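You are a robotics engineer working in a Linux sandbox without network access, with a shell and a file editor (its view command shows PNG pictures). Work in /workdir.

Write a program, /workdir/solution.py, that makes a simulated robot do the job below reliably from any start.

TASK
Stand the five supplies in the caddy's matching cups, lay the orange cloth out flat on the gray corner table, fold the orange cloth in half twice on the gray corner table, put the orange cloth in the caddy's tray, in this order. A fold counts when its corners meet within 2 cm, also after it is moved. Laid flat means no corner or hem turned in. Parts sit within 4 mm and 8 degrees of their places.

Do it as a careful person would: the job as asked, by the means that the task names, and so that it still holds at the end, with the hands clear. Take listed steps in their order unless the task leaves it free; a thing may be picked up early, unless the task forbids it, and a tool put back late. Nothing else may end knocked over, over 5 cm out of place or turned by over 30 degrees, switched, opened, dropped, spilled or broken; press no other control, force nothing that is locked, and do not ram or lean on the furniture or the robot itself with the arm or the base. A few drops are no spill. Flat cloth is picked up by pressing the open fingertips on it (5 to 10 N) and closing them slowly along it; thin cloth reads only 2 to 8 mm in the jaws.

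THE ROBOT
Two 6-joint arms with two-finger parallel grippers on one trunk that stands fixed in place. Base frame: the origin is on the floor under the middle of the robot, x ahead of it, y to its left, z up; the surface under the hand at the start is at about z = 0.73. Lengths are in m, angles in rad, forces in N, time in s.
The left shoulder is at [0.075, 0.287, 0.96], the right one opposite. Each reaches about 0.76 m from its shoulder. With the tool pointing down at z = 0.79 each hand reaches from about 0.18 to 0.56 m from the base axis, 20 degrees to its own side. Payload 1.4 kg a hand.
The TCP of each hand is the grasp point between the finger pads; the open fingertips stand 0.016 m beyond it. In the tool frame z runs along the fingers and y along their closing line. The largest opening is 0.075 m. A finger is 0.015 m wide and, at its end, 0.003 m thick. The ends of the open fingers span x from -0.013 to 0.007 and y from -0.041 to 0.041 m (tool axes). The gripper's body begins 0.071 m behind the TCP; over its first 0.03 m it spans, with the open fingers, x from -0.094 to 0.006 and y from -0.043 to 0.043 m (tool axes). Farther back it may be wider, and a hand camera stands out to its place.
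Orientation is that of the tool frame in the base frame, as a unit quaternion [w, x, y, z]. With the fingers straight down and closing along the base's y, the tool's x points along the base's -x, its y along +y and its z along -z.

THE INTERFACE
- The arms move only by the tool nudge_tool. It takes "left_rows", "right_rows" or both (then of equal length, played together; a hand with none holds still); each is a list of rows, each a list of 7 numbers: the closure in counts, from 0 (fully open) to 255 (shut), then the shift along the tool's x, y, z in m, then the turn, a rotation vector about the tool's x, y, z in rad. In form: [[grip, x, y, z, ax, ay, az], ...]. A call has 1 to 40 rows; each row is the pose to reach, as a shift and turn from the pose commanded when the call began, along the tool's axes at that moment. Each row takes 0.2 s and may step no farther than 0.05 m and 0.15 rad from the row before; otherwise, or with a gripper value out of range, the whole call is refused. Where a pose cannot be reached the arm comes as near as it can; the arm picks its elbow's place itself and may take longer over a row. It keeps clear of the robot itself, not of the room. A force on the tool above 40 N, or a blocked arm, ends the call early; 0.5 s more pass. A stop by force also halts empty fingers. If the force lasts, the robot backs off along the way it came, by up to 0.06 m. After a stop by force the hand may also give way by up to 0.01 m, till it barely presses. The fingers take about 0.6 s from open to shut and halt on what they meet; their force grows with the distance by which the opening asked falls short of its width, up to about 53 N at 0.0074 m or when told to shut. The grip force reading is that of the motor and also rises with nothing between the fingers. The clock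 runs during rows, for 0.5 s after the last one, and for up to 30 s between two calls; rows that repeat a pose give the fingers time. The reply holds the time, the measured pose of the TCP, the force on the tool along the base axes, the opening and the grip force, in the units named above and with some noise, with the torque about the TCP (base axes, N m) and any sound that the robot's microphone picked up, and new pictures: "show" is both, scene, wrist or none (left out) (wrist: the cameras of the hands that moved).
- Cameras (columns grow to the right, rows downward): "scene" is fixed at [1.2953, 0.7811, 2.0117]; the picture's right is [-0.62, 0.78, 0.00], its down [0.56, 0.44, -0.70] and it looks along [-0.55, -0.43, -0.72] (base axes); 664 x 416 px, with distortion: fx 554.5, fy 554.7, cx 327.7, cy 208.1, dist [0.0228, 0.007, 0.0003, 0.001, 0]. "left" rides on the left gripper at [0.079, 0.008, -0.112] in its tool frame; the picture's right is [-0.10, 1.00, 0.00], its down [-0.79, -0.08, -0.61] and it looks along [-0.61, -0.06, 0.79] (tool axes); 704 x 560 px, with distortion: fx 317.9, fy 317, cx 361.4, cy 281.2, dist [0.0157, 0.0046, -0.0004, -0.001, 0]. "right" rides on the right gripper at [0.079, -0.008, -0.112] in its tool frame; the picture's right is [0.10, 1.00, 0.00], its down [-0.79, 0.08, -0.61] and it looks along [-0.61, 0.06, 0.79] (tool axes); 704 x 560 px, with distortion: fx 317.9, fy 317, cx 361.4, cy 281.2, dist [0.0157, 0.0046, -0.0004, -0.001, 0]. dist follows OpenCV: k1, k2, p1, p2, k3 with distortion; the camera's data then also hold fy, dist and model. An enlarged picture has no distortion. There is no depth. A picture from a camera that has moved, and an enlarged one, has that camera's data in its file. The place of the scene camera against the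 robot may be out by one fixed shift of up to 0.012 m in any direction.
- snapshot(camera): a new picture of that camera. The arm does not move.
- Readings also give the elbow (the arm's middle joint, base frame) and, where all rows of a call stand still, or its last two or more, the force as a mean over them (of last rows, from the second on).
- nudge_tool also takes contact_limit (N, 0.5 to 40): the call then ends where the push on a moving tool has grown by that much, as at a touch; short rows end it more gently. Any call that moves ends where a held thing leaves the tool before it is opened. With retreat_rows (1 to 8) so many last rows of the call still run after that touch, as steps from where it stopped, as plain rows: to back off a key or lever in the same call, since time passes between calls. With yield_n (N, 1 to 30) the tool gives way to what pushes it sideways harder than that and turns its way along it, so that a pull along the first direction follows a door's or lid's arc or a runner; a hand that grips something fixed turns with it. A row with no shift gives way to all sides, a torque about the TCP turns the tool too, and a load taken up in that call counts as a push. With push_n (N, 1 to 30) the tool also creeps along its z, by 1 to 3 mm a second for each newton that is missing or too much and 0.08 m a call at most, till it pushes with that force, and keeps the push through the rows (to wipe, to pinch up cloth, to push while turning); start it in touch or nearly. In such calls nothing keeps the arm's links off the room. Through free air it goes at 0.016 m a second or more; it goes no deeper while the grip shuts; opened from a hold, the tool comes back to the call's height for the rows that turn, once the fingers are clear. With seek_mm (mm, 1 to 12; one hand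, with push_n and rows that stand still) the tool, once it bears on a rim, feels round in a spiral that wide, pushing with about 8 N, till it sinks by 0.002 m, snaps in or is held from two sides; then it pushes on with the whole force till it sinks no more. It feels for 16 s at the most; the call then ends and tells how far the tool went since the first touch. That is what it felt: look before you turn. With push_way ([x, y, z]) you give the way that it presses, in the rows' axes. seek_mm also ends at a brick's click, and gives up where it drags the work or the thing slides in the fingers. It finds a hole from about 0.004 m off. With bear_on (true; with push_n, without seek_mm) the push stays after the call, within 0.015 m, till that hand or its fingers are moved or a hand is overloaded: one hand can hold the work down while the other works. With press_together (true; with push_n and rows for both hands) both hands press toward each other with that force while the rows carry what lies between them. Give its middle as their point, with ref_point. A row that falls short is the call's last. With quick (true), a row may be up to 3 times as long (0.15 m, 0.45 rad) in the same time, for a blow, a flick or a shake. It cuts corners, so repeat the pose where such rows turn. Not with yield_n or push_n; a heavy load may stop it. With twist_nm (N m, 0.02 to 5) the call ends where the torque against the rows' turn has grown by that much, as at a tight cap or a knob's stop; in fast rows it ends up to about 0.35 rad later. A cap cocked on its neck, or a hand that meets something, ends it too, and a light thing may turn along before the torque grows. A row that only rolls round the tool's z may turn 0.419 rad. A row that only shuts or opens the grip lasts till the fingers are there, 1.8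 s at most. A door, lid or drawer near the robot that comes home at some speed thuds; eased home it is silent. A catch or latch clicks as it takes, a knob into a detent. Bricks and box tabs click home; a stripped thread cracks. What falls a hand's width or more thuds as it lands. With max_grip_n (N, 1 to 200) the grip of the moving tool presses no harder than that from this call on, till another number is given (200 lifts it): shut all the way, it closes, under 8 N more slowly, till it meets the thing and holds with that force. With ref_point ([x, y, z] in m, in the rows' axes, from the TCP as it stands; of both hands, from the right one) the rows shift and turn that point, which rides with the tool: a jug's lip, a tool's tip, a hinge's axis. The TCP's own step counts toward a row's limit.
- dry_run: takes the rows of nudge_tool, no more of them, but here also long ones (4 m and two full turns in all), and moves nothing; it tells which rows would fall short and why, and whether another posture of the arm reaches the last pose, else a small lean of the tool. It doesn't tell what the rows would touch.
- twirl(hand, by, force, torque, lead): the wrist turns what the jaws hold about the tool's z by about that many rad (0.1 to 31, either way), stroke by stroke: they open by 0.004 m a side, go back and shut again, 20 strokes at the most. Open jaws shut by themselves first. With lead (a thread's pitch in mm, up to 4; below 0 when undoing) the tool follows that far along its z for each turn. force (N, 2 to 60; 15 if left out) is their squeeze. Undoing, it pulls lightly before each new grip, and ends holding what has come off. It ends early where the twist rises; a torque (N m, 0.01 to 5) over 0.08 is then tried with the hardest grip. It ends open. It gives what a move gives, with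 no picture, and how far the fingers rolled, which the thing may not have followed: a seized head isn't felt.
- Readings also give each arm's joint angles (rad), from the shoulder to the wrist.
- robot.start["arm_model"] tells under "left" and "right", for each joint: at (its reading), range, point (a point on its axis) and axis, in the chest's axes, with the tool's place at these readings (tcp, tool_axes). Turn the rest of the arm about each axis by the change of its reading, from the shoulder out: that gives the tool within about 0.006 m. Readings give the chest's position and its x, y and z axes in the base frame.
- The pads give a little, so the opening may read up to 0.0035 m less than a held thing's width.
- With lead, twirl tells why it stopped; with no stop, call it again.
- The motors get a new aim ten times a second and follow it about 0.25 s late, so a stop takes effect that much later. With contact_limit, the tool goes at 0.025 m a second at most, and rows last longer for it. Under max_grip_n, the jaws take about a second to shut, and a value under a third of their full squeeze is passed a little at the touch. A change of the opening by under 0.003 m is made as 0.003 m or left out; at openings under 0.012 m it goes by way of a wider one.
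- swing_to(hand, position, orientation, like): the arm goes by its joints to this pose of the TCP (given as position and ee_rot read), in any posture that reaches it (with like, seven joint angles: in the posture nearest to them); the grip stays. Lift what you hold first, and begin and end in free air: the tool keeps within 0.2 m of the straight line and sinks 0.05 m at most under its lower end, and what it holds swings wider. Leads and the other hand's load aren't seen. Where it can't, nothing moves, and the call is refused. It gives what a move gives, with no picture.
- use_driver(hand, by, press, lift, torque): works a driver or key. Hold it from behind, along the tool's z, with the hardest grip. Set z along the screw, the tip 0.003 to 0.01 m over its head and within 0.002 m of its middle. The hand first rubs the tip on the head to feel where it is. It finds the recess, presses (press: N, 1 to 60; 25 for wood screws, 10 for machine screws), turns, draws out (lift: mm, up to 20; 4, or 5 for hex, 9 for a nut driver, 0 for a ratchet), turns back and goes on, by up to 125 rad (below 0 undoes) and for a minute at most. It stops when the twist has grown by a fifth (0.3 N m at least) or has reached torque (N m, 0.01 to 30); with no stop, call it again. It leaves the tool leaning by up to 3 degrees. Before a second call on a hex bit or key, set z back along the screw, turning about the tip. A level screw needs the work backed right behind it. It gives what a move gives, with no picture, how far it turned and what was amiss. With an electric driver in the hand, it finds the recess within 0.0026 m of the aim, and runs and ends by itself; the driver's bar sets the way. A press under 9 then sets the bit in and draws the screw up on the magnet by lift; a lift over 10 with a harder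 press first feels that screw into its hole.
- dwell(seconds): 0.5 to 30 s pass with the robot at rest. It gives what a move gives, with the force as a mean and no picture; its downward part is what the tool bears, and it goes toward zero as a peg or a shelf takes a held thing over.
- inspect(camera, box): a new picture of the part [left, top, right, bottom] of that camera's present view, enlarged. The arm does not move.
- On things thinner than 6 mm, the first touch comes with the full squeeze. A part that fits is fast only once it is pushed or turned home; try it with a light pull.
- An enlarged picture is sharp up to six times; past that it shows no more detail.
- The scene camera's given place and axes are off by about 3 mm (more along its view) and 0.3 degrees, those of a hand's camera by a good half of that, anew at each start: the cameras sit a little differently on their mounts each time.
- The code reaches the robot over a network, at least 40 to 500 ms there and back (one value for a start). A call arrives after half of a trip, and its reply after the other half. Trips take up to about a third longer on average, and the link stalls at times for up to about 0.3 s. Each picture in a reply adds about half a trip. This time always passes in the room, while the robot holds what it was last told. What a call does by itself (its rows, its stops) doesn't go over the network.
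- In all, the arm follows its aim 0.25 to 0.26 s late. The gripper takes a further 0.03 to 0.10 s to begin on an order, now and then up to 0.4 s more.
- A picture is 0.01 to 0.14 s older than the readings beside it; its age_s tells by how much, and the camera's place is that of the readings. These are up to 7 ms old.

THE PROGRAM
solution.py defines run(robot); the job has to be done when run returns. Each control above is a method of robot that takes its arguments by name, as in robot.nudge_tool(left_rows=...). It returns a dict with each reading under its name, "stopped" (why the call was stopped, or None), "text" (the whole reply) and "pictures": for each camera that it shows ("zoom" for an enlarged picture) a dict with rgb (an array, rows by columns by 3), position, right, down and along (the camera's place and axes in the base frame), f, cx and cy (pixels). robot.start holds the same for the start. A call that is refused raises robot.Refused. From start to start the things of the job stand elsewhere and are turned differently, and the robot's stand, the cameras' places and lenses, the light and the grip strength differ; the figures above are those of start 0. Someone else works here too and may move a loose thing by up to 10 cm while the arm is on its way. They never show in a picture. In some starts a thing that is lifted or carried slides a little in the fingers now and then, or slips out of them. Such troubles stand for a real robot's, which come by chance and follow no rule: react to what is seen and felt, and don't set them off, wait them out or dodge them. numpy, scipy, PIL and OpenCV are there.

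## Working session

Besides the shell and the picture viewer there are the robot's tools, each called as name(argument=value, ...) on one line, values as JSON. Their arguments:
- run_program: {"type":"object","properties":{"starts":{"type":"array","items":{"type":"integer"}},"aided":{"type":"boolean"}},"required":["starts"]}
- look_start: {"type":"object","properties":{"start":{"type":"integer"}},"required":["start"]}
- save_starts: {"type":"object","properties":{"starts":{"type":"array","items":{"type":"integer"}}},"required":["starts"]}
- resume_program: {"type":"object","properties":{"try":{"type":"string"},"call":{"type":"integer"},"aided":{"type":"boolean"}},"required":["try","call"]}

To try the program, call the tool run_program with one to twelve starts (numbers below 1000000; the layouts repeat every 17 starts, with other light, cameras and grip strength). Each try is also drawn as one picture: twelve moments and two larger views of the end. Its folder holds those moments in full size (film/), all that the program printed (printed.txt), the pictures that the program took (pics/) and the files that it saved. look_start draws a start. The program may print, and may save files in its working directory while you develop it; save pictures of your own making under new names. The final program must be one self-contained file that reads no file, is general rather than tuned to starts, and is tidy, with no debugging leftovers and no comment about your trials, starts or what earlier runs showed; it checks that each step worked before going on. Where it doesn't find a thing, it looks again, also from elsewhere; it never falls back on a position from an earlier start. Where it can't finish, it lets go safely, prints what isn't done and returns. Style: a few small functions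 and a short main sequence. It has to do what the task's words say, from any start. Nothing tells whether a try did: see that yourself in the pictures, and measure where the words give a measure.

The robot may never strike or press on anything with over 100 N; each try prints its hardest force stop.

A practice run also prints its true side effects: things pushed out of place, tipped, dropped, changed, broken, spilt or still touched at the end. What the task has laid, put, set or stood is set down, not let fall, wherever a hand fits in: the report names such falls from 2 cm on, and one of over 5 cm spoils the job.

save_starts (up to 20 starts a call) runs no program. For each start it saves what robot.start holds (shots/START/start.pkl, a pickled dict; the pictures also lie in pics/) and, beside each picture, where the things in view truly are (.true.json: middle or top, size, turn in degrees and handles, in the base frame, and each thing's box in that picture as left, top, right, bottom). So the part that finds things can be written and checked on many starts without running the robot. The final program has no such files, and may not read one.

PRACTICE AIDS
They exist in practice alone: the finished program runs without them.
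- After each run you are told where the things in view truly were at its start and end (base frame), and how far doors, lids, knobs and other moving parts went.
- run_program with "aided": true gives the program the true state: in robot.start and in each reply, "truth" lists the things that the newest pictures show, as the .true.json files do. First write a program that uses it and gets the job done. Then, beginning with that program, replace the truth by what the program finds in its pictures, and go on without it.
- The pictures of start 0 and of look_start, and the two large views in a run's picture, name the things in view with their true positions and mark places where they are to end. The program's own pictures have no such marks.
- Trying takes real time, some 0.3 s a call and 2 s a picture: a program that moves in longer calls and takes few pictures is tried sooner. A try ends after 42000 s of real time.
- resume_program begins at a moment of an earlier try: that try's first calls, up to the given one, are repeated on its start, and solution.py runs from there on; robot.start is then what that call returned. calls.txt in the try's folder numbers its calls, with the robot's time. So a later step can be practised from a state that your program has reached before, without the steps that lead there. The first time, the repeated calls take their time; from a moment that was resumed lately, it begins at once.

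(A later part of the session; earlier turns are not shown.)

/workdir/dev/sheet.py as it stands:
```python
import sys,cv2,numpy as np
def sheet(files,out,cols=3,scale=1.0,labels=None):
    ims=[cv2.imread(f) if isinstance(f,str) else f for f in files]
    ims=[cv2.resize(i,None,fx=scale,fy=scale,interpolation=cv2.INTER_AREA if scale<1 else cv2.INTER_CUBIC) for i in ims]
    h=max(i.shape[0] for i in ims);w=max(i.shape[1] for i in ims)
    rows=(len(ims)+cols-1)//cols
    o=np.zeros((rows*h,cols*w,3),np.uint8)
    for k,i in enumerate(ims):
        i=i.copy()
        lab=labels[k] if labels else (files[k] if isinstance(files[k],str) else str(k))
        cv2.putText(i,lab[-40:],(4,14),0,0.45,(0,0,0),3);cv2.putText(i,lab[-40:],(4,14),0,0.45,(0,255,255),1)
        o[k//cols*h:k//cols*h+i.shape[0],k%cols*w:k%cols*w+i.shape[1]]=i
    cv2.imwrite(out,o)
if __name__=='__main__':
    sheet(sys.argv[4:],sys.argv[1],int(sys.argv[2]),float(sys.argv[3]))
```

View /workdir/runs/046_start656/film.png

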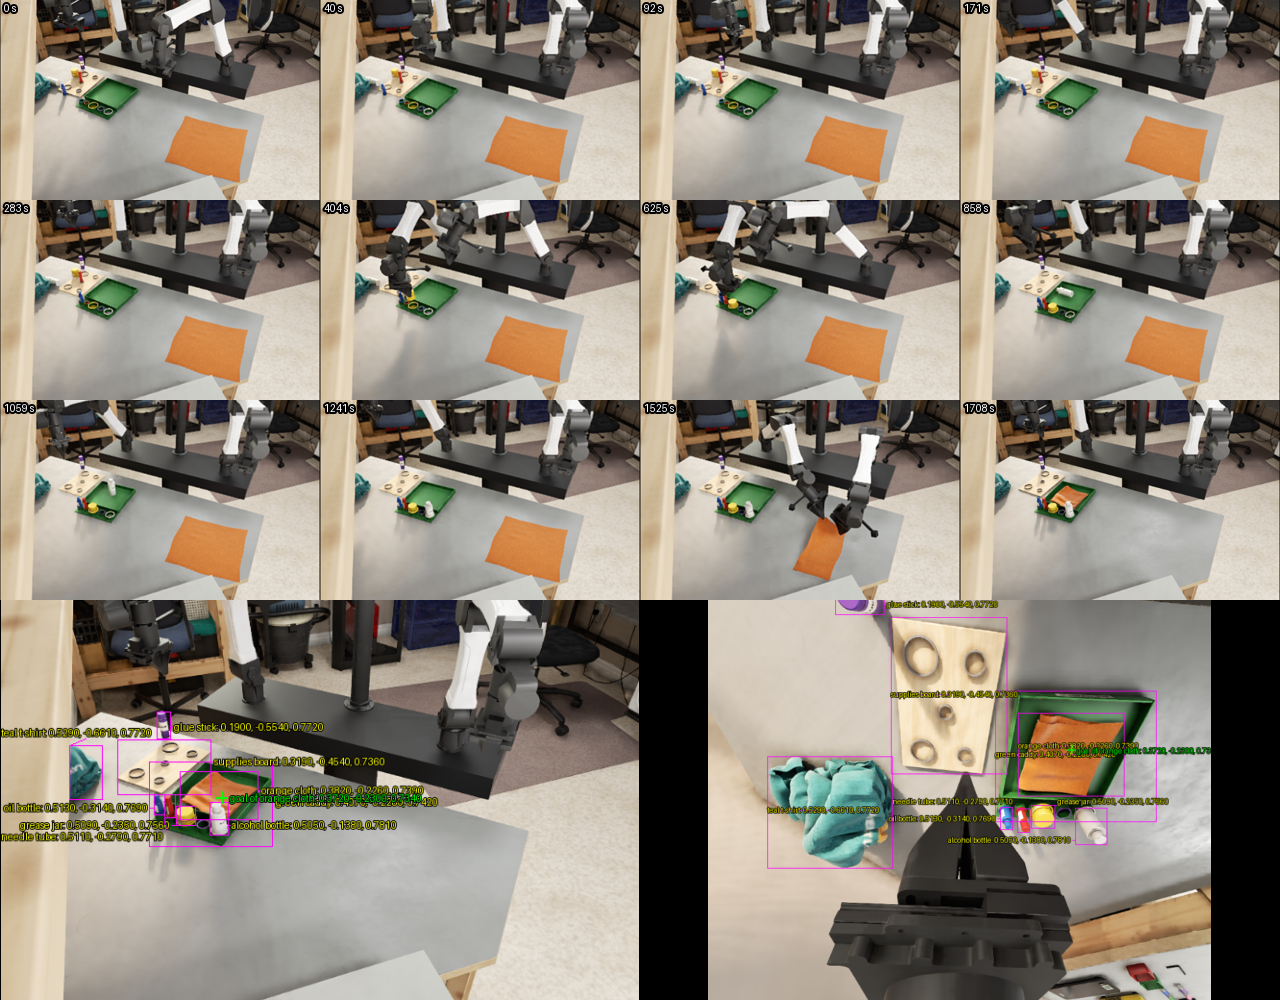

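View /workdir/runs/046_start663/film.png

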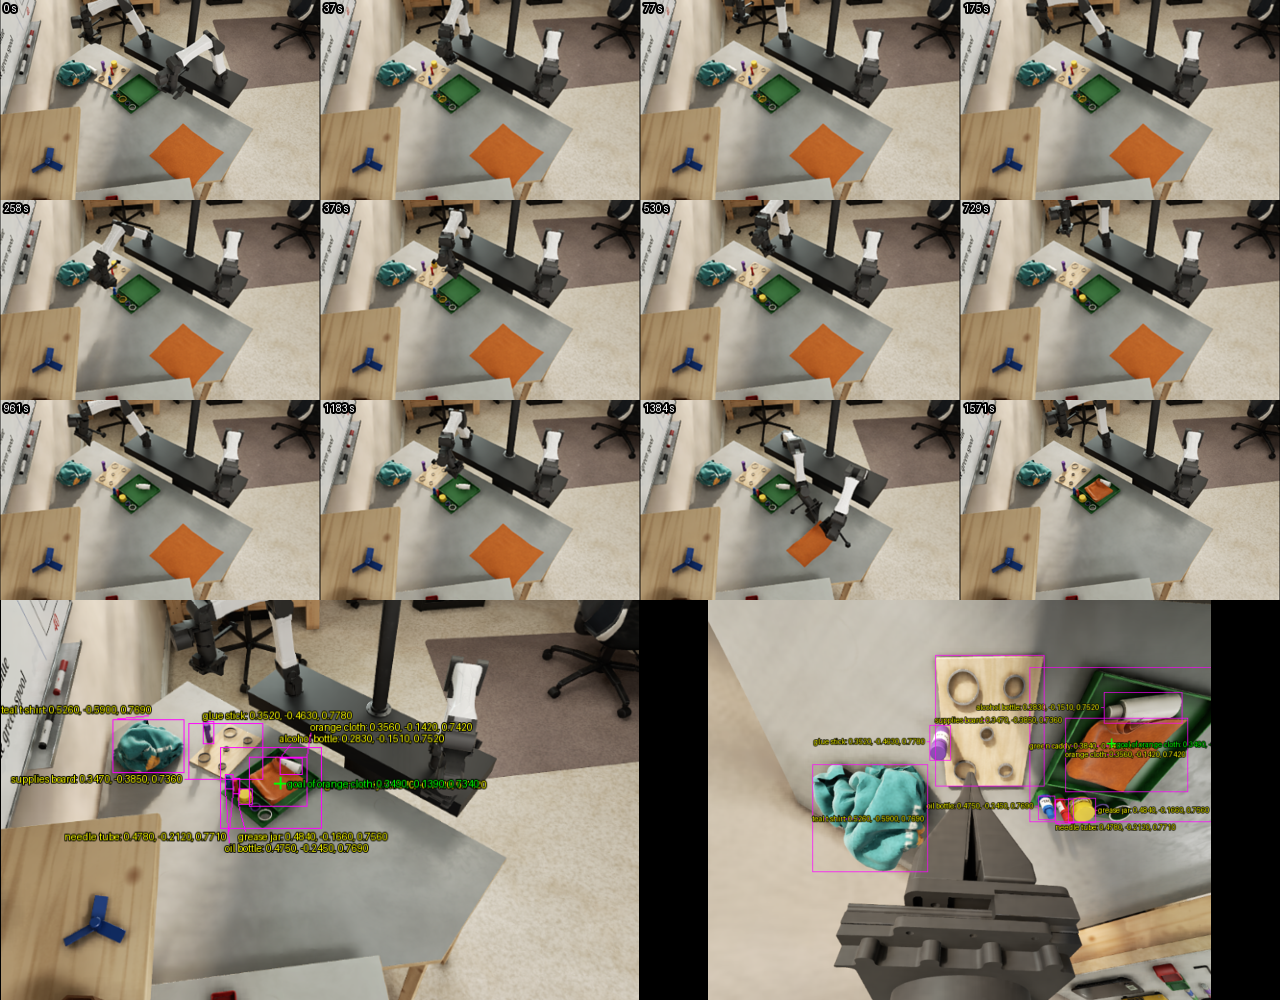

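```bash
cd /workdir; ls runs/046_start656/pics | grep png | wc -l; ls runs/046_start656/pics | grep png | tr '\n' ' '; echo; ls runs/046_start663/pics | grep png | tr '\n' ' '; sed -n 1,330p src/a_base.py
```

```text
193
000_left.png 000_right.png 000_scene.png 006_left.png 009_left.png 013_left.png 017_left.png 022_right.png 026_right.png 030_right.png 035_right.png 041_right.png 045_right.png 049_right.png 053_right.png 058_right.png 062_right.png 066_right.png 070_right.png 074_right.png 078_right.png 083_right.png 087_right.png 094_right.png 104_left.png 105_right.png 108_left.png 109_right.png 126_left.png 127_right.png 131_right.png 135_right.png 138_right.png 142_right.png 145_right.png 149_right.png 153_right.png 156_right.png 160_right.png 163_right.png 167_right.png 170_right.png 175_right.png 178_right.png 188_right.png 200_left.png 201_right.png 203_left.png 204_right.png 219_left.png 220_right.png 224_right.png 227_right.png 231_right.png 234_right.png 237_right.png 241_right.png 244_right.png 247_right.png 251_right.png 254_right.png 257_right.png 261_right.png 265_right.png 269_right.png 278_right.png 286_left.png 287_right.png 290_left.png 291_right.png 333_left.png 334_right.png 339_right.png 342_right.png 346_right.png 349_right.png 357_right.png 362_right.png 366_right.png 369_right.png 372_right.png 375_right.png 378_right.png 382_right.png 385_right.png 388_right.png 391_right.png 395_right.png 398_right.png 402_right.png 405_right.png 424_right.png 431_right.png 445_right.png 448_right.png 451_right.png 455_right.png 458_right.png 461_right.png 464_right.png 467_right.png 470_right.png 474_right.png 477_right.png 480_right.png 484_right.png 487_right.png 496_right.png 506_left.png 507_right.png 520_right.png 524_right.png 527_right.png 530_right.png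 533_right.png 536_right.png 539_right.png 542_right.png 545_right.png 549_right.png 552_right.png 555_right.png 559_right.png 562_right.png 570_right.png 579_left.png 580_right.png 582_left.png 583_right.png 608_left.png 609_right.png 613_right.png 616_right.png 619_right.png 623_right.png 626_right.png 629_right.png 632_right.png 635_right.png 638_right.png 641_right.png 644_right.png 647_right.png 651_right.png 655_right.png 659_right.png 662_right.png 665_right.png 668_right.png 671_right.png 674_right.png 677_right.png 680_right.png 683_right.png 686_right.png 690_right.png 693_right.png 697_right.png 700_right.png 705_left.png 708_left.png 717_left.png 720_left.png 723_right.png 736_right.png 737_left.png 748_left.png 758_left.png 761_left.png 772_left.png 775_left.png 784_left.png 787_left.png 800_right.png 814_left.png 827_left.png 829_left.png 836_left.png 838_left.png 841_left.png 847_left.png 849_left.png 851_left.png 857_left.png 867_left.png 870_left.png 873_right.png 876_right.png 885_left.png 888_left.png 898_right.png 921_right.png 924_right.png 
000_left.png 000_right.png 000_scene.png 006_left.png 010_left.png 014_left.png 017_left.png 023_right.png 026_right.png 030_right.png 036_right.png 041_right.png 045_right.png 049_right.png 053_right.png 058_right.png 062_right.png 066_right.png 070_right.png 074_right.png 078_right.png 083_right.png 087_right.png 094_right.png 103_left.png 104_right.png 107_left.png 108_right.png 136_left.png 137_right.png 142_right.png 145_right.png 149_right.png 152_right.png 156_right.png 159_right.png 163_right.png 166_right.png 170_right.png 173_right.png 177_right.png 180_right.png 185_right.png 188_right.png 199_right.png 207_left.png 208_right.png 211_left.png 212_right.png 228_left.png 229_right.png 233_right.png 236_right.png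 240_right.png 243_right.png 246_right.png 250_right.png 253_right.png 256_right.png 260_right.png 263_right.png 266_right.png 270_right.png 274_right.png 278_right.png 287_right.png 296_left.png 297_right.png 299_left.png 300_right.png 355_left.png 356_right.png 358_left.png 360_right.png 376_left.png 377_right.png 382_right.png 386_right.png 389_right.png 392_right.png 395_right.png 398_right.png 402_right.png 405_right.png 408_right.png 411_right.png 414_right.png 417_right.png 422_right.png 425_right.png 438_right.png 450_right.png 459_right.png 462_right.png 465_right.png 468_right.png 471_right.png 474_right.png 478_right.png 481_right.png 484_right.png 487_right.png 490_right.png 493_right.png 498_right.png 501_right.png 509_right.png 514_right.png 517_right.png 520_right.png 523_right.png 527_right.png 530_right.png 533_right.png 536_right.png 539_right.png 542_right.png 545_right.png 549_right.png 553_right.png 556_right.png 560_right.png 563_right.png 566_right.png 569_right.png 573_right.png 576_right.png 579_right.png 582_right.png 585_right.png 588_right.png 591_right.png 594_right.png 599_right.png 602_right.png 607_left.png 610_left.png 620_left.png 623_left.png 627_right.png 638_right.png 639_left.png 649_left.png 659_left.png 662_left.png 673_left.png 676_left.png 685_left.png 688_left.png 701_right.png 714_left.png 725_left.png 727_left.png 734_left.png 736_left.png 739_left.png 745_left.png 747_left.png 750_left.png 756_left.png 765_left.png 768_left.png 771_right.png 774_right.png 784_right.png 807_right.png 810_right.png """Stands five supplies in a caddy's cups, lays a cloth flat, folds it twice and puts it in the caddy's tray.

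Everything is found with the hand cameras. The caddy doubles as the calibration target of both arms.
A pose is a pair (position, axes as the columns of a matrix) in the base frame.
"""
import contextlib
import copy
import functools
import itertools

import cv2
import numpy as np
from scipy.linalg import block_diag
from scipy.ndimage import gaussian_filter1d, map_coordinates
from scipy.optimize import least_squares
from scipy.spatial import ConvexHull
from scipy.spatial.transform import Rotation

TABLE = .73
TRANSIT = TABLE + .2
UP = np.array([0., 0., 1.])
FULL_OPENING = .075
FINGERTIP = .016
CAMERA = np.array([.079, 0, -.112])
HUES = dict(red=(2, 14, .3), yellow=(52, 12, .4), green=(125, 38, .15),  # hue, spread, least saturation
            teal=(186, 17, .2), blue=(218, 16, .3), purple=(266, 24, .25))


class Failed(Exception):
    """A step did not work."""


# ---------------------------------------------------------------- geometry

def turn(vector):
    return Rotation.from_rotvec(vector).as_matrix()


def turn_of(matrix):
    return Rotation.from_matrix(matrix).as_rotvec()


def norm(v):
    return np.linalg.norm(v, axis=-1)


def unit(v):
    return v / (norm(v)[..., None] + 1e-12)


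def way(heading):
    return np.array([np.cos(heading), np.sin(heading), 0.])


def heading_of(v):
    return np.arctan2(v[1], v[0])


def level(point, z):
    return np.array([point[0], point[1], z])


def hand_axes(heading, tilt=0.):
    """Tool axes with the fingers down, leaning toward `heading` by `tilt`, and the camera behind them."""
    return turn(heading * UP) @ np.diag([-1., 1., -1.]) @ turn([0, -tilt, 0])


def frame_of(axis, side):
    """Axes with z along `axis` and y as near to `side` as can be."""
    x = unit(np.cross(side, axis))
    return np.transpose([x, np.cross(unit(axis), x), unit(axis)])


def raised(pose, by):
    return pose[0] + by * UP, pose[1]


def twisted(pose, twist):
    return pose[0] + twist[:3], turn(twist[3:]) @ pose[1]


def between(a, b, share):
    return a[0] + share * (b[0] - a[0]), a[1] @ turn(share * turn_of(a[1].T @ b[1]))


def apart(a, b):
    """How far two poses differ, a turn of 1 rad counting as 6 cm."""
    return norm(a[0] - b[0]) + .06 * norm(turn_of(a[1].T @ b[1]))


def lever(point, pivot):
    """Maps a small shift and turn about `pivot` to the twist that it gives at `point`."""
    return np.block([[np.eye(3), np.cross(point - pivot, np.eye(3))], [np.zeros((3, 3)), np.eye(3)]])


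def cross_entropy(score, mean, cov, floor, rounds, count=600):
    """Maximises score(samples, round) by refitting a Gaussian to its best samples."""
    rng = np.random.default_rng(0)
    for step in range(rounds):
        samples = rng.multivariate_normal(mean, cov, count)
        best = samples[np.argsort(-score(samples, step))[:count // 25]]
        mean, cov = best.mean(0), 1.5 * np.cov(best.T) + np.diag(np.square(floor))
    return mean


# ---------------------------------------------------------------- the robot

def box(x, y, z):
    return np.array(list(itertools.product(x, y, z)))


def hand_parts(opening):
    """The corners of the hand's convex parts in the tool frame: fingertips, finger roots, plate, motors and camera."""
    knuckle = box((-.035, .007), (0, .008), [-.012])
    tip = np.r_[box((-.013, .005), (0, .003), [FINGERTIP]), knuckle]
    root = np.r_[knuckle, box((-.098, .007), (0, .025), (-.05, -.06))]
    return [(part + [0, opening / 2, 0]) * [1, side, 1] for part in (tip, root) for side in (1, -1)] + [
        box((-.098, .007), (-.045, .045), (-.061, -.1)), box((-.11, .02), (-.065, .065), (-.13, -.22)),
        np.r_[CAMERA + box((-.012, .012), (-.02, .02), (-.012, .012)), box([0], (-.02, .02), (-.085, -.125))]]


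class Arm:
    """One arm: its kinematics, its latest readings and how far these are from the truth."""
    JOINTS = [0, 1, 3, 4, 5, 6]
    MASSES = np.array([1.4, 1., .45, .4, .7])
    SAG = np.array([0, .4, .4, 8, 13, 0]) * 1e-3
    STIFFNESS = np.array([80, 80, 80, 20, 10, 10])
    BACKLASH = np.array([1.7, .4, 0, .3, .5, .8]) * 1e-3

    def __init__(self, side, start, errors):
        model, chest = start['arm_model'][side], np.array(start['chest position'])
        self.side, self.errors = side, errors
        self.zero, self.limits, points, axes = (np.array(model[k])[self.JOINTS] for k in ('at', 'range', 'point', 'axis'))
        self.points, self.axes = points + chest, unit(axes)
        self.tool = model['tcp'] + chest, Rotation.from_matrix(np.transpose(model['tool_axes'])).as_matrix()
        self.limits[2, 0] = .38  # keeps the elbow from straightening
        self.shoulder, self.opening = self.points[0], FULL_OPENING
        self.q, self.last_way = self.zero, np.zeros(6)
        self.read(start)

    def read(self, reply):
        q = np.array(reply[self.side + '_joint angles'])[self.JOINTS]
        self.last_way = np.where(abs(q - self.q) > .002, np.sign(q - self.q), self.last_way)
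        self.q, self.width, self.push = q, reply[self.side + '_width'], reply[self.side + '_wrist_force'][2]
        w, *xyz = reply[self.side + '_ee_rot']
        self.reading = np.array(reply[self.side + '_position']), Rotation.from_quat([*xyz, w]).as_matrix()

    def chain(self, q):
        """The tool's pose, and a point on and the direction of each joint's axis."""
        axes, shift, points, lines = np.eye(3), np.zeros(3), [], []
        for line, point, angle in zip(self.axes, self.points, q - self.zero):
            points.append(axes @ point + shift)
            lines.append(axes @ line)
            axes = axes @ cv2.Rodrigues(line * angle)[0]
            shift = points[-1] - axes @ point
        return (axes @ self.tool[0] + shift, axes @ self.tool[1]), np.array(points), np.array(lines)

    def solve(self, pose, q=None, margin=.07):
        """Joint angles that reach the pose (near q, if that is given), or None."""
        if q is None:
            swing = heading_of(pose[0] - self.shoulder) - heading_of(self.tool[0] - self.shoulder)
            q = np.r_[self.zero[0] + swing * self.axes[0, 2], .6, 1.4, 1., self.zero[4], 0]
        for _ in range(25):
            (p, axes), points, lines = self.chain(q)
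            miss = np.r_[pose[0] - p, cv2.Rodrigues(pose[1] @ axes.T)[0].ravel()]
            if abs(miss).max() < 5e-4:
                return q
            jacobian = np.c_[np.cross(lines, p - points), lines]
            step = np.linalg.solve(jacobian @ jacobian.T + 2e-4 * np.eye(6), jacobian @ miss)
            q = np.clip(q + step * min(1, .6 / abs(step).max()), self.limits[:, 0] + margin, self.limits[:, 1] - margin)
        return None

    def reaches(self, pose, margin=.1):
        """Whether the tool can truly be brought to the pose, with the joints so far from their ends."""
        q = self.solve(pose, margin=0)
        return q is not None and self.solve(twisted(pose, -self.error_at(q)), q, margin) is not None

    def leaned(self, pose):
        """The pose with the fingers swung outward just enough to be in reach."""
        axis = np.cross(way(heading_of(pose[0] - self.shoulder)), UP)
        options = [(pose[0], turn(angle * axis) @ pose[1]) for angle in np.arange(0, 1, .1)]
        return next((option for margin in (.12, .03) for option in options if self.reaches(option, margin)), pose)

    def route(self, pose, height):
        """Poses that lead straight up to `height`, across as the joints would go, and straight down to the pose."""
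        ends = [[self.leaned((level(p, max(p[2], z)), axes)) for z in (min(p[2] + .04, height), height)] for p, axes in (self.pose, pose)]
        a, b = (self.solve(end[1], margin=0) for end in ends)
        across = [] if a is None or b is None else [self.chain(a + share * (b - a))[0] for share in (.25, .5, .75)]
        stops = ends[0] + [self.leaned((level(p, max(p[2], height)), axes)) for p, axes in across] + ends[1][::-1] + [pose]
        return [b for a, b in zip([self.pose] + stops, stops) if apart(a, b) > .001] or [pose]

    def reading_after(self, turns):
        """What the reading will be once the joints have turned by so much."""
        (p, axes), (q, turned) = self.chain(self.q)[0], self.chain(self.q + turns)[0]
        return self.reading[0] + q - p, turned @ axes.T @ self.reading[1]

    def straining(self, force):
        """The reading to aim for so that the soft joints push on what the fingertips touch with this force."""
        (p, axes), points, lines = self.chain(self.q)
        return self.reading_after(np.cross(lines, p + FINGERTIP * axes[:, 2] - points) @ force / self.STIFFNESS)

    def steering(self, point, shift):
        """The reading that shifts a point riding with the hand: by the wrist alone if only x and y are given,
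        and never by the elbow, which moves in jerks."""
        _, points, lines = self.chain(self.q)
        used = [0, 0, 0, 1, 1, 0] if len(shift) == 2 else [1, 1, 0, 1, 0, 0]
        turns = shift @ np.linalg.pinv(np.cross(lines, point - points)[:, :len(shift)] * np.c_[used])
        return self.reading_after(turns / max(1, abs(turns).max() / .05))

    def shapes(self):
        p, axes = self.pose
        return [p + part @ axes.T for part in hand_parts(self.width)]

    def error_model(self, q):
        """The twist from read to true pose is known + gain @ errors (joint offsets, then the arm's seat)."""
        (p, axes), points, lines = self.chain(q)
        jacobian = np.c_[np.cross(lines, p - points), lines].T
        centres = np.array([points[1:3].mean(0), points[2:4].mean(0), points[4], points[5], p + axes @ [-.03, 0, -.09]])
        load = [(np.cross(centres[max(j - 1, 0):] - points[j], -9.81 * UP) @ lines[j]) @ self.MASSES[max(j - 1, 0):]
                for j in range(6)]
        return jacobian @ (self.SAG * load - self.BACKLASH * self.last_way), np.c_[jacobian, lever(p, self.shoulder)]

    def error_at(self, q):
        known, gain = self.error_model(q)
        return known + gain @ self.errors

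    @property
    def pose(self):
        return twisted(self.reading, self.error_at(self.q))

    def readings_for(self, poses):
        """What the readings will be when the tool truly is at these poses."""
        q, result = self.q, []
        for pose in poses:
            solved = self.solve(twisted(pose, -self.error_at(q)), q, 0)
            q = q if solved is None else solved
            result.append(twisted(pose, -self.error_at(q)))
        return result

    def rows(self, readings, opening=None):
        """The rows that lead through these readings while the fingers go evenly to the opening."""
        (p, axes), rows, spin = self.reading, [], np.zeros(3)
        openings = np.linspace(self.opening, self.opening if opening is None else opening, len(readings) + 1)[1:]
        for (position, turned), self.opening in zip(readings, openings):
            short = turn_of(axes.T @ turned)
            spin = min(short, short - 2 * np.pi * unit(short), key=lambda v: norm(v - spin))
            rows.append(np.r_[255 * np.clip(1 - self.opening / FULL_OPENING, 0, 1), (position - p) @ axes, spin].tolist())
        return rows


class Rig:
    """Both arms and one Kalman filter for the caddy's place (x, y, yaw) and the arms' errors."""
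    ARM_SPREAD = [.012, .012, .012, .04, .04, .045, .015, .01, .006, .012, .018, .012]

    def __init__(self, robot):
        self.robot, self.supplies, self.soft, self.cloth = robot, new_supplies(), np.zeros((0, 3)), None
        self.state = np.zeros(27)
        self.cov = np.diag(np.r_[.02, .02, .1, self.ARM_SPREAD, self.ARM_SPREAD]) ** 2
        self.slots = dict(left=slice(3, 15), right=slice(15, 27))
        self.left, self.right = self.arms = [Arm(side, robot.start, self.state[slot]) for side, slot in self.slots.items()]
        for arm in self.arms:  # the tool's position, unlike its axes, is read to some millimetres
            self.update(self.gain(arm, arm.error_model(arm.q)[1])[:3], np.zeros(3), np.eye(3) * .006 ** 2)

    def gain(self, arm, part):
        whole = np.zeros((6, 27))
        whole[:, self.slots[arm.side]] = part
        return whole

    def update(self, gain, surprise, noise):
        blend = self.cov @ gain.T @ np.linalg.inv(gain @ self.cov @ gain.T + noise)
        self.state += blend @ surprise
        self.cov -= blend @ gain @ self.cov
        return gain @ blend @ surprise

    @property
    def caddy(self):
        return level(self.state, TABLE), turn(self.state[2] * UP)

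    def play(self, tracks, opening=None, **options):
        """One call that takes each arm through its list of readings."""
        reply = self.robot.nudge_tool(**{arm.side + '_rows': arm.rows(track, opening) for arm, track in tracks.items()}, **options)
        for arm in self.arms:
            arm.read(reply)
        return reply

    def move(self, paths, step=.035, **options):
        """Takes each arm through its list of poses, all in step. Returns why that was cut short, or None."""
        marks = {arm: [arm.reading] + arm.readings_for(poses) for arm, poses in paths.items()}
        tracks = {arm: [] for arm in paths}
        for legs in zip(*(zip(m, m[1:]) for m in marks.values())):
            count = 1 + int(max(max(norm(b[0] - a[0]) / step, norm(turn_of(a[1].T @ b[1])) / .12) for a, b in legs))
            for arm, (a, b) in zip(paths, legs):
                tracks[arm] += [between(a, b, (k + 1) / count) for k in range(count)]
        for first in range(0, len(tracks[arm]), 26):
            part = {arm: track[first:first + 26] for arm, track in tracks.items()}
            stopped = self.play(part, **options)['stopped']
            if stopped or any(norm(arm.reading[0] - track[-1][0]) > .03 for arm, track in part.items()):
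                return stopped or 'fell short'

    def allows(self, paths):
        """Whether the robot would follow the paths without coming too near to itself."""
        rows = {arm.side + '_rows': arm.rows(arm.readings_for(poses)) for arm, poses in paths.items()}
        try:
            return 'fall short' not in self.robot.dry_run(**rows)['text']
        except self.robot.Refused:
            return False

    def settle(self, targets, within=.002, tries=4):
        """Repeats small moves till the soft arms have truly arrived."""
        for _ in range(tries):
            off = {arm: [pose] for arm, pose in targets.items() if apart(arm.pose, pose) > within}
            if off:
                self.move(off, step=.02)

    def press(self, arm, force):
        """Bears down with so many newtons more."""
        aim = arm.straining(-force * UP)
        self.play({arm: [between(arm.reading, aim, k / 4) for k in (1, 2, 3, 4)]})

    def set_fingers(self, arms, opening, rows=1, **options):
        return self.play({arm: [arm.reading] * rows for arm in arms}, opening, **options)

    def look(self, arm):
        return View(arm, self.play({arm: [arm.reading]}, show='wrist')['pictures'][arm.side])


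class View:
    """A hand camera's picture, undistorted, with the hand's pose and a mask of what the hand leaves free."""

    def __init__(self, arm, picture):
```

```bash
cd /workdir; sed -n 330,590p src/a_base.py; python dev/sheet.py dev/s1.png 4 .5 runs/046_start663/pics/0{41,45,49,53}_right.png runs/046_start656/pics/0{41,45,49,53}_right.png
```

```text
    def __init__(self, arm, picture):
        self.arm, self.reading, self.error = arm, arm.reading, arm.error_model(arm.q)
        self.correction = np.zeros(6)
        p, axes = arm.reading
        self.mount = (picture['position'] - p) @ axes, axes.T @ np.transpose([picture[k] for k in ('right', 'down', 'along')])
        self.lens = np.array([[picture['f'], 0, picture['cx'] - .5],
                              [0, picture.get('fy', picture['f']), picture['cy'] - .5], [0, 0, 1]])
        self.rgb, self.whole = (cv2.undistort(image, self.lens, np.array(picture.get('dist', [0.] * 5)))
                               for image in (picture['rgb'], np.ones(picture['rgb'].shape[:2], np.uint8)))
        self.hand = [self.pixels(part) for part in hand_parts(arm.width)[:5]]
        self.free = self.without([]).free

    def without(self, shapes, hand=True):
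        """The same view with these convex sets of points masked out, and its own hand too unless told otherwise."""
        view, free = copy.copy(self), self.whole.copy()
        ahead = self.pose[1] @ self.mount[1][:, 2]
        for pixels in hand * self.hand + [self.project(points) for points in shapes if ((points - self.eye) @ ahead).min() > .02]:
            cv2.fillConvexPoly(free, cv2.convexHull(pixels.round().astype(np.int32)), 0)
        view.free = cv2.erode(free, np.ones((5, 5), np.uint8), borderValue=0)
        return view

    @property
    def pose(self):
        return twisted(self.reading, self.error[0] + self.error[1] @ self.arm.errors + self.correction)

    @property
    def eye(self):
        p, axes = self.pose
        return p + axes @ self.mount[0]

    def pixels(self, local):
        seen = (local - self.mount[0]) @ self.mount[1] @ self.lens.T
        return seen[..., :2] / np.maximum(seen[..., 2:], .01)

    def project(self, points):
        p, axes = self.pose
        return self.pixels((points - p) @ axes)

    def ground(self, pixels, z=TABLE):
        """Where the pixels' rays meet the level plane at height z."""
        rays = np.c_[pixels, np.ones(len(pixels))] @ (self.pose[1] @ self.mount[1] @ np.linalg.inv(self.lens)).T
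        return self.eye + rays * (z - self.eye[2]) / np.minimum(rays[:, 2:], -.05)

    @functools.lru_cache(32)
    def colour(self, name):
        """How surely each pixel has the named colour, from 0 to 1."""
        smooth = cv2.GaussianBlur(self.rgb, (0, 0), .7).astype(np.float32) / 255
        h, s, v = cv2.split(cv2.cvtColor(smooth, cv2.COLOR_RGB2HSV))
        if name == 'white':
            pale = v * (1 - 1.5 * s)
            share = np.clip(2.5 * pale / np.median(pale[(s < .25) & (v > .25)]) - 2.6, 0, 1)
        elif name == 'gray':
            share = np.clip((.3 - s) / .12, 0, 1) * np.clip((v - .25) / .1, 0, 1)
        elif name in ('orange', 'any'):  # its saturation, with the table taken as neutral gray
            h, s, v = cv2.split(cv2.cvtColor(smooth / np.median(smooth[(s < .25) & (v > .25)], 0), cv2.COLOR_RGB2HSV))
            share = s if name == 'any' else s * (abs(h - 27) < 13) * (v > .65)
        else:
            hue, spread, saturation = HUES[name]
            share = np.exp(-(((h - hue + 180) % 360 - 180) / spread) ** 4)
            share *= np.clip((s - saturation) / .2, 0, 1) * np.clip(v / .08 - .5, 0, 1)
        return share * self.free

    @functools.lru_cache(8)
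    def layers(self, name, blur):
        """Red, green, blue and the share of the named colour, blurred. A white label counts too, and so does shaded white."""
        share = self.colour(name)
        if name == 'white':
            share = .6 * share + .4 * self.colour('gray')
        else:
            share = np.maximum(share, .8 * self.colour('white') * cv2.dilate(share, np.ones((41, 41), np.uint8)))
        return cv2.GaussianBlur(np.float32(np.dstack([self.rgb, share])), (0, 0), .8 * blur)


def sample(image, pixels):
    return map_coordinates(image, np.moveaxis(pixels[..., ::-1], -1, 0), order=1)


def plane(z, cell, low=(.1, -.9), high=(.9, .75)):
    """A grid of points on a level plane; its rows run along x."""
    x, y = np.meshgrid(np.arange(low[0], high[0], cell), np.arange(low[1], high[1], cell), indexing='ij')
    return np.stack([x, y, np.full_like(x, z)], -1)


def look_at(point, heading, tilt, distance, lead=.28):
    """The pose from which the point is seen `lead` rad ahead of the fingers' direction."""
    axes = hand_axes(heading, tilt)
    return point - axes @ (CAMERA + distance * np.array([-np.sin(lead), 0, np.cos(lead)])), axes


# ---------------------------------------------------------------- the caddy

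CUPS = dict(blue=(.0915, .0125), red=(.057, .010), yellow=(.012, .023), purple=(-.0375, .0145), white=(-.084, .020))
CUP_ROW, RIM, FLOOR = .102, .024, .004
PLATE, TRAY_END = (.107, .135), .065
CONTRAST = dict(green=(-.5, 1, -.5), blue=(0, -.7, 1), red=(1, -1, 0), yellow=(1, 0, -.3),
                purple=(.5, -.7, .7), white=(.5, 0, .5))


def caddy_outline(eye):
    """Points, tangents and colours of the caddy's silhouette and cup rims seen from `eye`, all in its own frame."""
    (x, y), found = PLATE, []
    corners = np.array([(-x, -y, 0), (x, -y, 0), (x, TRAY_END, 0), (x, y, 0), (-x, y, 0), (-x, TRAY_END, 0), (-x, -y, 0)])
    for a, b, height in zip(corners, corners[1:], (RIM, RIM, FLOOR, FLOOR, FLOOR, RIM)):
        along = unit(b - a)
        facing = (eye - a) @ np.cross(along, UP) > 0
        for point in a + np.arange(.015, norm(b - a) - .01, .008)[:, None] * along:
            if not (facing and point[1] == -y and abs(point[0]) < .07):  # the label breaks this edge
                found.append((point + UP * (.0015 if facing else height - .0005), along, 'green'))
    for name, (x, radius) in CUPS.items():
        for out in map(way, np.arange(20) * np.pi / 10):
            found.append(([x, CUP_ROW, RIM - .0005] + out * (radius + .0011), np.cross(UP, out), name))
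    return map(np.array, zip(*found))


def search_caddy(view):
    """The caddy's rough x, y and yaw by matching its plan against the view, and how well that matches."""
    cell = .005
    grid = plane(TABLE + .015, cell)
    pixels = view.project(grid)
    layers = [2 * view.colour('green') - view.free, sum(view.colour(name) for name in CUPS if name != 'white')]
    seen = np.float32([sample(layer, pixels) for layer in layers])
    patch, results = plane(0, cell, (-.2, -.2), (.2025, .2025)), []
    for yaw in np.arange(-np.pi, np.pi, .07):
        x, y, _ = np.moveaxis(patch @ turn(yaw * UP), -1, 0)
        outside = np.maximum(abs(x) - PLATE[0], abs(y) - PLATE[1])
        cups = np.any([np.hypot(x - at, y - CUP_ROW) < radius + .008 for at, radius in CUPS.values()], 0)
        plan = np.float32([(outside < 0) * ~cups * 1. - (outside > 0) * (outside < .025), 3. * cups])
        match = sum(cv2.filter2D(a, -1, b, borderType=cv2.BORDER_CONSTANT) for a, b in zip(seen, plan))
        results.append((match.max() / (outside < 0).sum(), *grid.reshape(-1, 3)[match.argmax(), :2], yaw))
    return max(results)


def fit_caddy(view, caddy, cov):
    """The twist of the hand that lays the caddy's outline on the picture, and its covariance; or None."""
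    origin, axes = caddy
    p, hand = view.pose
    points, tangents, names = caddy_outline((view.eye - origin) @ axes)
    points, tangents, edge = points @ axes.T + origin, tangents @ axes.T, names == 'green'

    def seen(places, twists):
        return view.pixels((places - p - twists[..., None, :3]) @ turn(twists[..., 3:]) @ hand)

    across = .006 * np.cross(tangents[edge], UP)

    def overlap(twists, step):
        blur = lambda image: cv2.GaussianBlur(image, (0, 0), max(6 - step, 1.5))
        green = blur(view.colour('green') - .5 * view.free)
        total = (sample(green, seen(points[edge] - across, twists)) - sample(green, seen(points[edge] + across, twists))).sum(1)
        for name in CUPS:
            total += sample(blur(view.colour(name)), seen(points[names == name], twists)).sum(1) * (.6 if name == 'white' else 2)
        return total - .5 * (twists @ np.linalg.inv(cov) * twists).sum(1)

    twist = cross_entropy(overlap, np.zeros(6), cov, [.0007] * 3 + [.002] * 3, 8)
    weights, prior = np.array([CONTRAST[name] for name in names]), np.linalg.cholesky(np.linalg.inv(4 * cov)).T
    for reach in 6, 4, 3, 2.5:
        at = seen(points, twist)
        along = unit(seen(points + 1e-4 * tangents, twist) - at)
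        targets, normals, ok = trace(view, at, along, reach, weights, ~edge)

        def misses(x):
            return ((seen(points, x) - targets) * normals).sum(1)[ok]

        fit = least_squares(lambda x: np.r_[misses(x), .5 * prior @ x], twist, loss='cauchy', f_scale=max(.4, reach / 8), x_scale=.01)
        twist = fit.x
    good = abs(misses(twist)) < 1.2
    visible = sample(view.free, at) > .9
    if good.sum() < max(30, .45 * visible.sum()) or (~edge[ok] & good).sum() < .17 * (visible & ~edge).sum() - 4:
        return None
    return twist, .6 ** 2 * np.linalg.inv(fit.jac.T @ fit.jac)


def trace(view, at, along, reach, weights=None, ridge=None):
    """Looks across each point of an outline for any edge nearby, or for a falling edge or a ridge of weighted colours."""
    normals = along[:, ::-1] * [-1, 1]
    offsets = np.arange(-reach - 4, reach + 4.01, .125)
    line = at[:, None] + normals[:, None] * offsets[:, None]
    image = view.rgb.astype(np.float32)
    values = sum(cv2.remap(image, np.float32(line + k * along[:, None]), None, cv2.INTER_CUBIC) for k in (-1, 0, 1)) / 3
    slope, bend = 8 * gaussian_filter1d(values, 7, 1, 1), 64 * gaussian_filter1d(values, 10, 1, 2)
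    strength = norm(slope) if weights is None else -(np.where(ridge[:, None, None], bend, slope) * weights[:, None]).sum(2)
    strength = strength[:, 32:-32]
    best = strength.argmax(1)
    ok = (strength.max(1) > 3) & (best > 0) & (best < strength.shape[1] - 1) & (sample(view.free, line).min(1) > 0)
    return at + normals * offsets[32 + best, None], normals, ok


def sight_caddy(rig, views, in_front=()):
    """Refines the filter and the views' own poses by the caddy in them, searching the first anew if that has moved."""
    noise = np.diag([.001] * 3 + [.0025] * 3) ** 2
    place, cov = rig.state[:3], rig.cov.copy()
    in_front = [*in_front, *(s.surface(s.in_cup(rig.caddy)) for s in rig.supplies if s.done)]
    for anew in (False, True) if place.any() else (True,):
        if anew:
            match, *place = search_caddy(views[0])
            if match < .3:
                return False
            cov[:3], cov[:, :3] = 0, 0
            cov[:3, :3] = np.diag([.012, .012, .07]) ** 2
        origin, sightings = level(place, TABLE), []
        for view in views:
            gain = rig.gain(view.arm, view.error[1])
            gain[:, :3] = -lever(view.pose[0], origin)[:, [0, 1, 5]]
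            expected = gain @ cov @ gain.T + noise
            clear = view.without(in_front + [shape for other in rig.arms if other is not view.arm for shape in other.shapes()])
            fit = fit_caddy(clear, (origin, turn(place[2] * UP)), expected + 4 * noise)
            if fit and (anew or fit[0] @ np.linalg.solve(expected + fit[1], fit[0]) < 40):
                sightings.append((view, gain, fit[0], noise + fit[1]))
        if sightings:
            seen, gains, twists, noises = zip(*sightings)
            rig.state[:3], rig.cov = place, cov
            explained = rig.update(np.concatenate(gains), np.concatenate(twists), block_diag(*noises))
            for view, correction in zip(seen, twists - explained.reshape(-1, 6)):
                view.correction = correction
            return True
    return False


def visit(rig, arm, poses):
    """Takes the arm to the first of the poses that it can reach; tells whether there was one."""
    for pose in poses:
        path = arm.reaches(pose, .07) and {arm: arm.route(pose, TRANSIT)}
        if path and rig.allows(path):
            rig.move(path, step=.045)
            return True
    return False


def park(rig, *arms):
    """Raises the hands and takes them to their own sides."""
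    homes = {arm: (np.array([.28, 1.4 * arm.shoulder[1], 1.02]), hand_axes(0)) for arm in arms}
    rig.move({arm: [arm.leaned((level(arm.pose[0], max(arm.pose[0][2], .96)), arm.pose[1])), homes[arm]] for arm in arms}, step=.045)


def calibrate(rig, arm):
    """Views the caddy from several sides, till its place and this arm's errors are known."""
    sightings = 0
    for swing, tilt, shift in (0, .2, 0), (.9, .15, .15), (-.9, .15, -.15), (0, .6, .3), (.5, .45, -.3), (-.5, .45, 0), (0, 0, 0):
        point = rig.caddy[0] if rig.state[:3].any() else np.array([.42, -.18 + shift, TABLE])
        heading = heading_of(point - arm.shoulder)
        if visit(rig, arm, (look_at(point, heading + swing * less, tilt + more, .37)
                            for less in (1, .6) for more in (0, .2, -.2, -.4, .4))):
            sightings += sight_caddy(rig, [rig.look(arm)])
        if sightings == 4:
            return
    if sightings < 2:
        raise Failed('the caddy was not found')


def view_caddy(rig):
    """Views of the caddy from two sides by the right hand, by which its place is refined."""
    arm, (origin, axes), views = rig.right, rig.caddy, []
    arm.opening, point = 0, origin + .03 * axes[:, 1]
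    for swings in (.4, .2, 0), (-.4, -.6, -.2):
        if visit(rig, arm, (look_at(point, heading_of(axes[:, 1]) + swing, tilt, .35) for swing in swings for tilt in (.3, .5, .1))):
            views.append(rig.look(arm))
    if not views or not sight_caddy(rig, views):
        calibrate(rig, arm)
    return views
```

View /workdir/dev/s1.png

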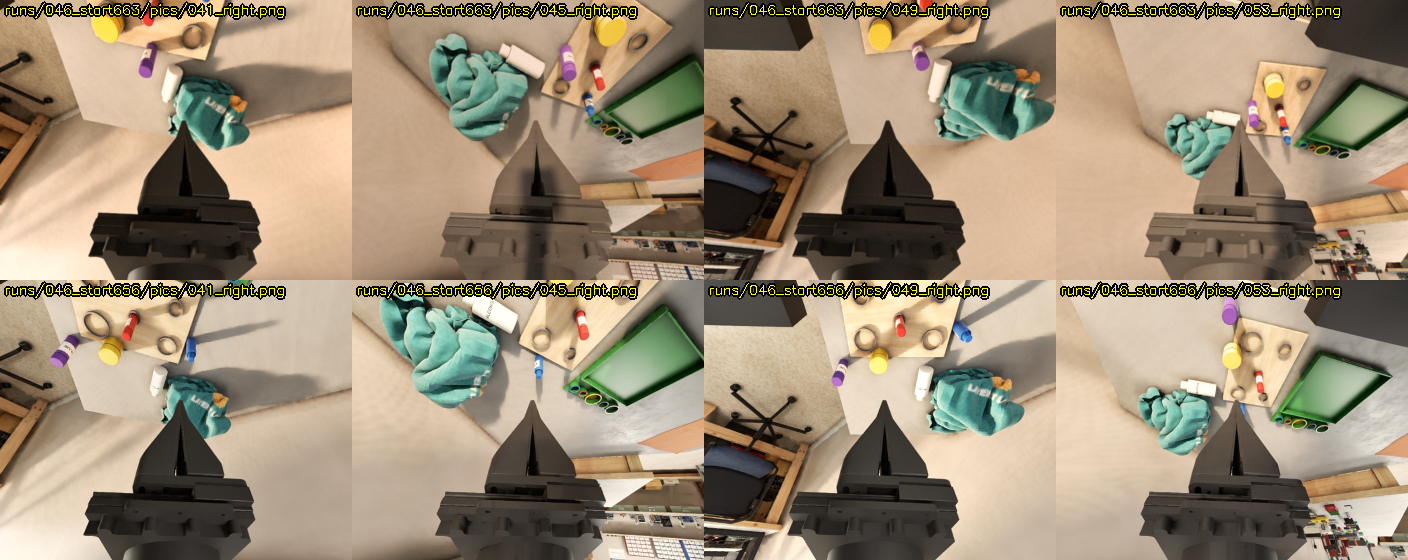

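```bash
cd /workdir; cat dev/y15.py; cat runs/046_start663/pics/041_right.json; head -c 1500 runs/046_start663/calls.txt; ls shots | wc -l; ls shots | tr '\n' ' '; ls dev/*.py | tr '\n' ' '; df -h . | tail -1
```

```text
from ev import *
fit=M.Supply.fit; LOG=[]
def f(self,*a,**k): r=fit(self,*a,**k); LOG.append(r); return r
M.Supply.fit=f
for c in cases('survey',''):
    rig=rig_of(c['es'][-1]); vs=[view(e) for e in c['es'][:6]]; row=[]
    for col in c['want']:
        if col[0] not in sys.argv[1] or col!='white' and c['t']>600: continue
        s=sup(rig,col); P=true_place(c,s,rig)
        for n in range(2,len(vs)+1,2):
            LOG.clear(); s.place=None; s.find(vs[:n],rig.caddy); p,m=max(LOG[:2],key=lambda f:f[1].sum()); e=mm(M.norm(p[:3]-P[:3])); top=np.sort(m)[::-1][:2]
            row.append(f"{col[0]}{n}:"+('ok' if e<15 else f'BAD{e}{mm(p[:2])}')+'(%d,%d)'%tuple(top*100))
            if e<15 and top[1]>.6: break
    if row: print(c['run'][9:],int(c['t']),*row,end=' | ',flush=True)
{"position": [0.3887, -0.277, 1.0821], "right": [0.9611, 0.2673, -0.0699], "down": [0.2077, -0.5324, 0.8206], "along": [0.1821, -0.8032, -0.5672], "f": 317.9, "cx": 361.4, "cy": 281.2, "fy": 317.0, "dist": [0.0157, 0.0046, -0.0004, -0.001, 0], "model": "radial", "age_s": 0.138}1 1.2 s nudge_tool
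2 3.6 s nudge_tool
3 3.9 s dry_run
4 7.8 s nudge_tool
5 8.7 s nudge_tool
6 10.3 s dry_run
7 13.0 s nudge_tool
8 13.9 s nudge_tool
9 14.9 s dry_run
10 20.0 s nudge_tool
11 20.9 s nudge_tool
12 21.8 s dry_run
13 24.7 s nudge_tool
14 25.6 s nudge_tool
15 29.4 s nudge_tool
16 29.7 s dry_run
17 32.2 s nudge_tool
18 33.2 s nudge_tool
19 34.0 s dry_run
20 36.3 s nudge_tool
21 37.3 s nudge_tool
22 38.3 s dry_run
23 42.2 s nudge_tool
24 43.1 s nudge_tool
25 44.0 s dry_run
26 44.2 s dry_run
27 44.5 s dry_run
28 46.9 s nudge_tool
29 47.8 s nudge_tool
30 50.8 s nudge_tool
31 51.0 s dry_run
32 54.4 s nudge_tool
33 55.3 s nudge_tool
34 55.7 s dry_run
35 59.6 s nudge_tool
36 60.6 s nudge_tool
37 65.9 s dry_run
38 70.9 s nudge_tool
39 71.8 s nudge_tool
40 72.2 s dry_run
41 76.5 s nudge_tool
42 77.5 s nudge_tool
43 89.2 s dry_run
44 92.7 s nudge_tool
45 93.6 s nudge_tool
46 94.0 s dry_run
47 98.3 s nudge_tool
48 99.2 s nudge_tool
49 112.2 s dry_run
50 117.3 s nudge_tool
51 118.4 s nudge_tool
52 118.8 s dry_run
53 123.5 s nudge_tool
54 124.4 s nudge_tool
55 138.8 s dry_run
56 142.6 s nudge_tool
57 143.5 s nudge_tool
58 143.9 s dry_run
59 148.5 s nudge_tool
60 149.4 s nudge_tool
61 166.2 s dry_run
62 172.1 s nudge_tool
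63 174.3 s nudge_tool
64 175.2 s nudge_tool
65 175.7 s dry_run
66 180.0 s nudge_tool
67 180.9 s nudge_tool
68 195.3 s dry_run
69 195.7 s dry_run
70 195.9 s dry_run
71 196.6 s dry_run
72 200.4 s nudge_tool
73 201.3 s nudge_tool
74 203.1 s nudge_tool
75 204.7 s n17
0 1 10 11 12 13 14 15 16 2 3 4 5 6 7 8 9 dev/base17.py dev/base18.py dev/base19.py dev/base20.py dev/base21.py dev/base22.py dev/base23.py dev/base24.py dev/core.py dev/dbg.py dev/ds.py dev/e42.py dev/e43.py dev/e44.py dev/e45.py dev/e46.py dev/ev.py dev/exp1.py dev/exp10.py dev/exp11.py dev/exp12.py dev/exp13.py dev/exp14.py dev/exp15.py dev/exp16.py dev/exp17.py dev/exp18.py dev/exp19.py dev/exp2.py dev/exp20.py dev/exp21.py dev/exp22.py dev/exp23.py dev/exp24.py dev/exp25.py dev/exp26.py dev/exp27.py dev/exp28.py dev/exp29.py dev/exp3.py dev/exp30.py dev/exp31.py dev/exp32.py dev/exp33.py dev/exp4.py dev/exp5.py dev/exp6.py dev/exp7.py dev/exp8.py dev/exp9.py dev/g1.py dev/gap.py dev/hv.py dev/lib0.py dev/lint.py dev/load.py dev/log2.py dev/m1.py dev/m10.py dev/m11.py dev/m12.py dev/m2.py dev/m3.py dev/m4.py dev/m5.py dev/m6.py dev/m7.py dev/m8.py dev/m9.py dev/mock.py dev/ortho.py dev/prog.py dev/prog_old.py dev/sheet.py dev/sim.py dev/sim2.py dev/state.py dev/sub.py dev/sup.py dev/t1.py dev/t2.py dev/u1.py dev/u2.py dev/u3.py dev/u4.py dev/u5.py dev/u6.py dev/u7.py dev/u8.py dev/u9.py dev/v1.py dev/v2.py dev/v3.py dev/v4.py dev/v5.py dev/w1.py dev/w2.py dev/w3.py dev/w4.py dev/w5.py dev/x1.py dev/x10.py dev/x11.py dev/x12.py dev/x13.py dev/x14.py dev/x15.py dev/x16.py dev/x17.py dev/x18.py dev/x19.py dev/x2.py dev/x3.py dev/x30.py dev/x31.py dev/x32.py dev/x33.py dev/x34.py dev/x35.py dev/x36.py dev/x37.py dev/x4.py dev/x5.py dev/x6.py dev/x7.py dev/x8.py dev/x9.py dev/y1.py dev/y10.py dev/y11.py dev/y12.py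 dev/y13.py dev/y14.py dev/y15.py dev/y16.py dev/y17.py dev/y2.py dev/y3.py dev/y4.py dev/y5.py dev/y6.py dev/y7.py dev/y8.py dev/y9.py dev/z1.py dev/z10.py dev/z11.py dev/z12.py dev/z13.py dev/z14.py dev/z15.py dev/z16.py dev/z17.py dev/z2.py dev/z3.py dev/z4.py dev/z5.py dev/z6.py dev/z7.py dev/z8.py dev/z9.py /dev/vda        252G   14G   68G  18% /
```

```bash
cd /workdir; cat > dev/w1.py <<'E'
import sys,glob,cv2,numpy as np
for d in sorted(glob.glob(sys.argv[1])):
    fs=[f for f in sorted(glob.glob(d+'/pics/*_right.png'))][5:9]
    px=[];gr=[]
    for f in fs:
        im=cv2.GaussianBlur(cv2.imread(f)[...,::-1],(0,0),.7).astype(np.float32)/255
        h,s,v=cv2.split(cv2.cvtColor(im,cv2.COLOR_RGB2HSV))
        m=(h>240)&(h<320)&(s>.35)&(v>.3)
        m=cv2.erode(m.astype(np.uint8),np.ones((3,3)))>0
        px.append(np.c_[h[m],s[m],v[m]])
        g=np.median(im[(s<.25)&(v>.25)],0);gr.append(g/g[1])
    px=np.concatenate(px)
    print(d[-8:],len(px),np.percentile(px[:,0],[10,50,90]).round() if len(px) else '',np.median(px[:,1:],0).round(2),np.mean(gr,0).round(2))
E
python dev/w1.py 'runs/046_*'
```

```text
start652 1880 [267. 269. 274.] [0.57 0.54] [1.04 1.   0.91]
start653 2551 [272. 277. 281.] [0.56 0.44] [1.09 1.   0.87]
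start654 3077 [263. 264. 266.] [0.53 0.36] [1.02 1.   0.96]
start655 2960 [269. 271. 276.] [0.56 0.49] [1.08 1.   0.92]
start656 1921 [276. 289. 291.] [0.48 0.68] [1.08 1.   0.88]
start657 2906 [263. 265. 267.] [0.56 0.66] [1.02 1.   0.96]
start658 3433 [258. 261. 264.] [0.6 0.6] [1.   1.   0.99]
start659 1547 [260. 261. 262.] [0.62 0.54] [1.02 1.   0.97]
start660 2832 [264. 265. 267.] [0.59 0.57] [1.03 1.   0.96]
start661 1562 [258. 264. 266.] [0.56 0.64] [1.   1.   0.96]
start662 3611 [254. 256. 257.] [0.63 0.59] [1.   1.   1.05]
start663 2726 [294. 297. 310.] [0.47 0.6 ] [1.11 1.   0.87]
```

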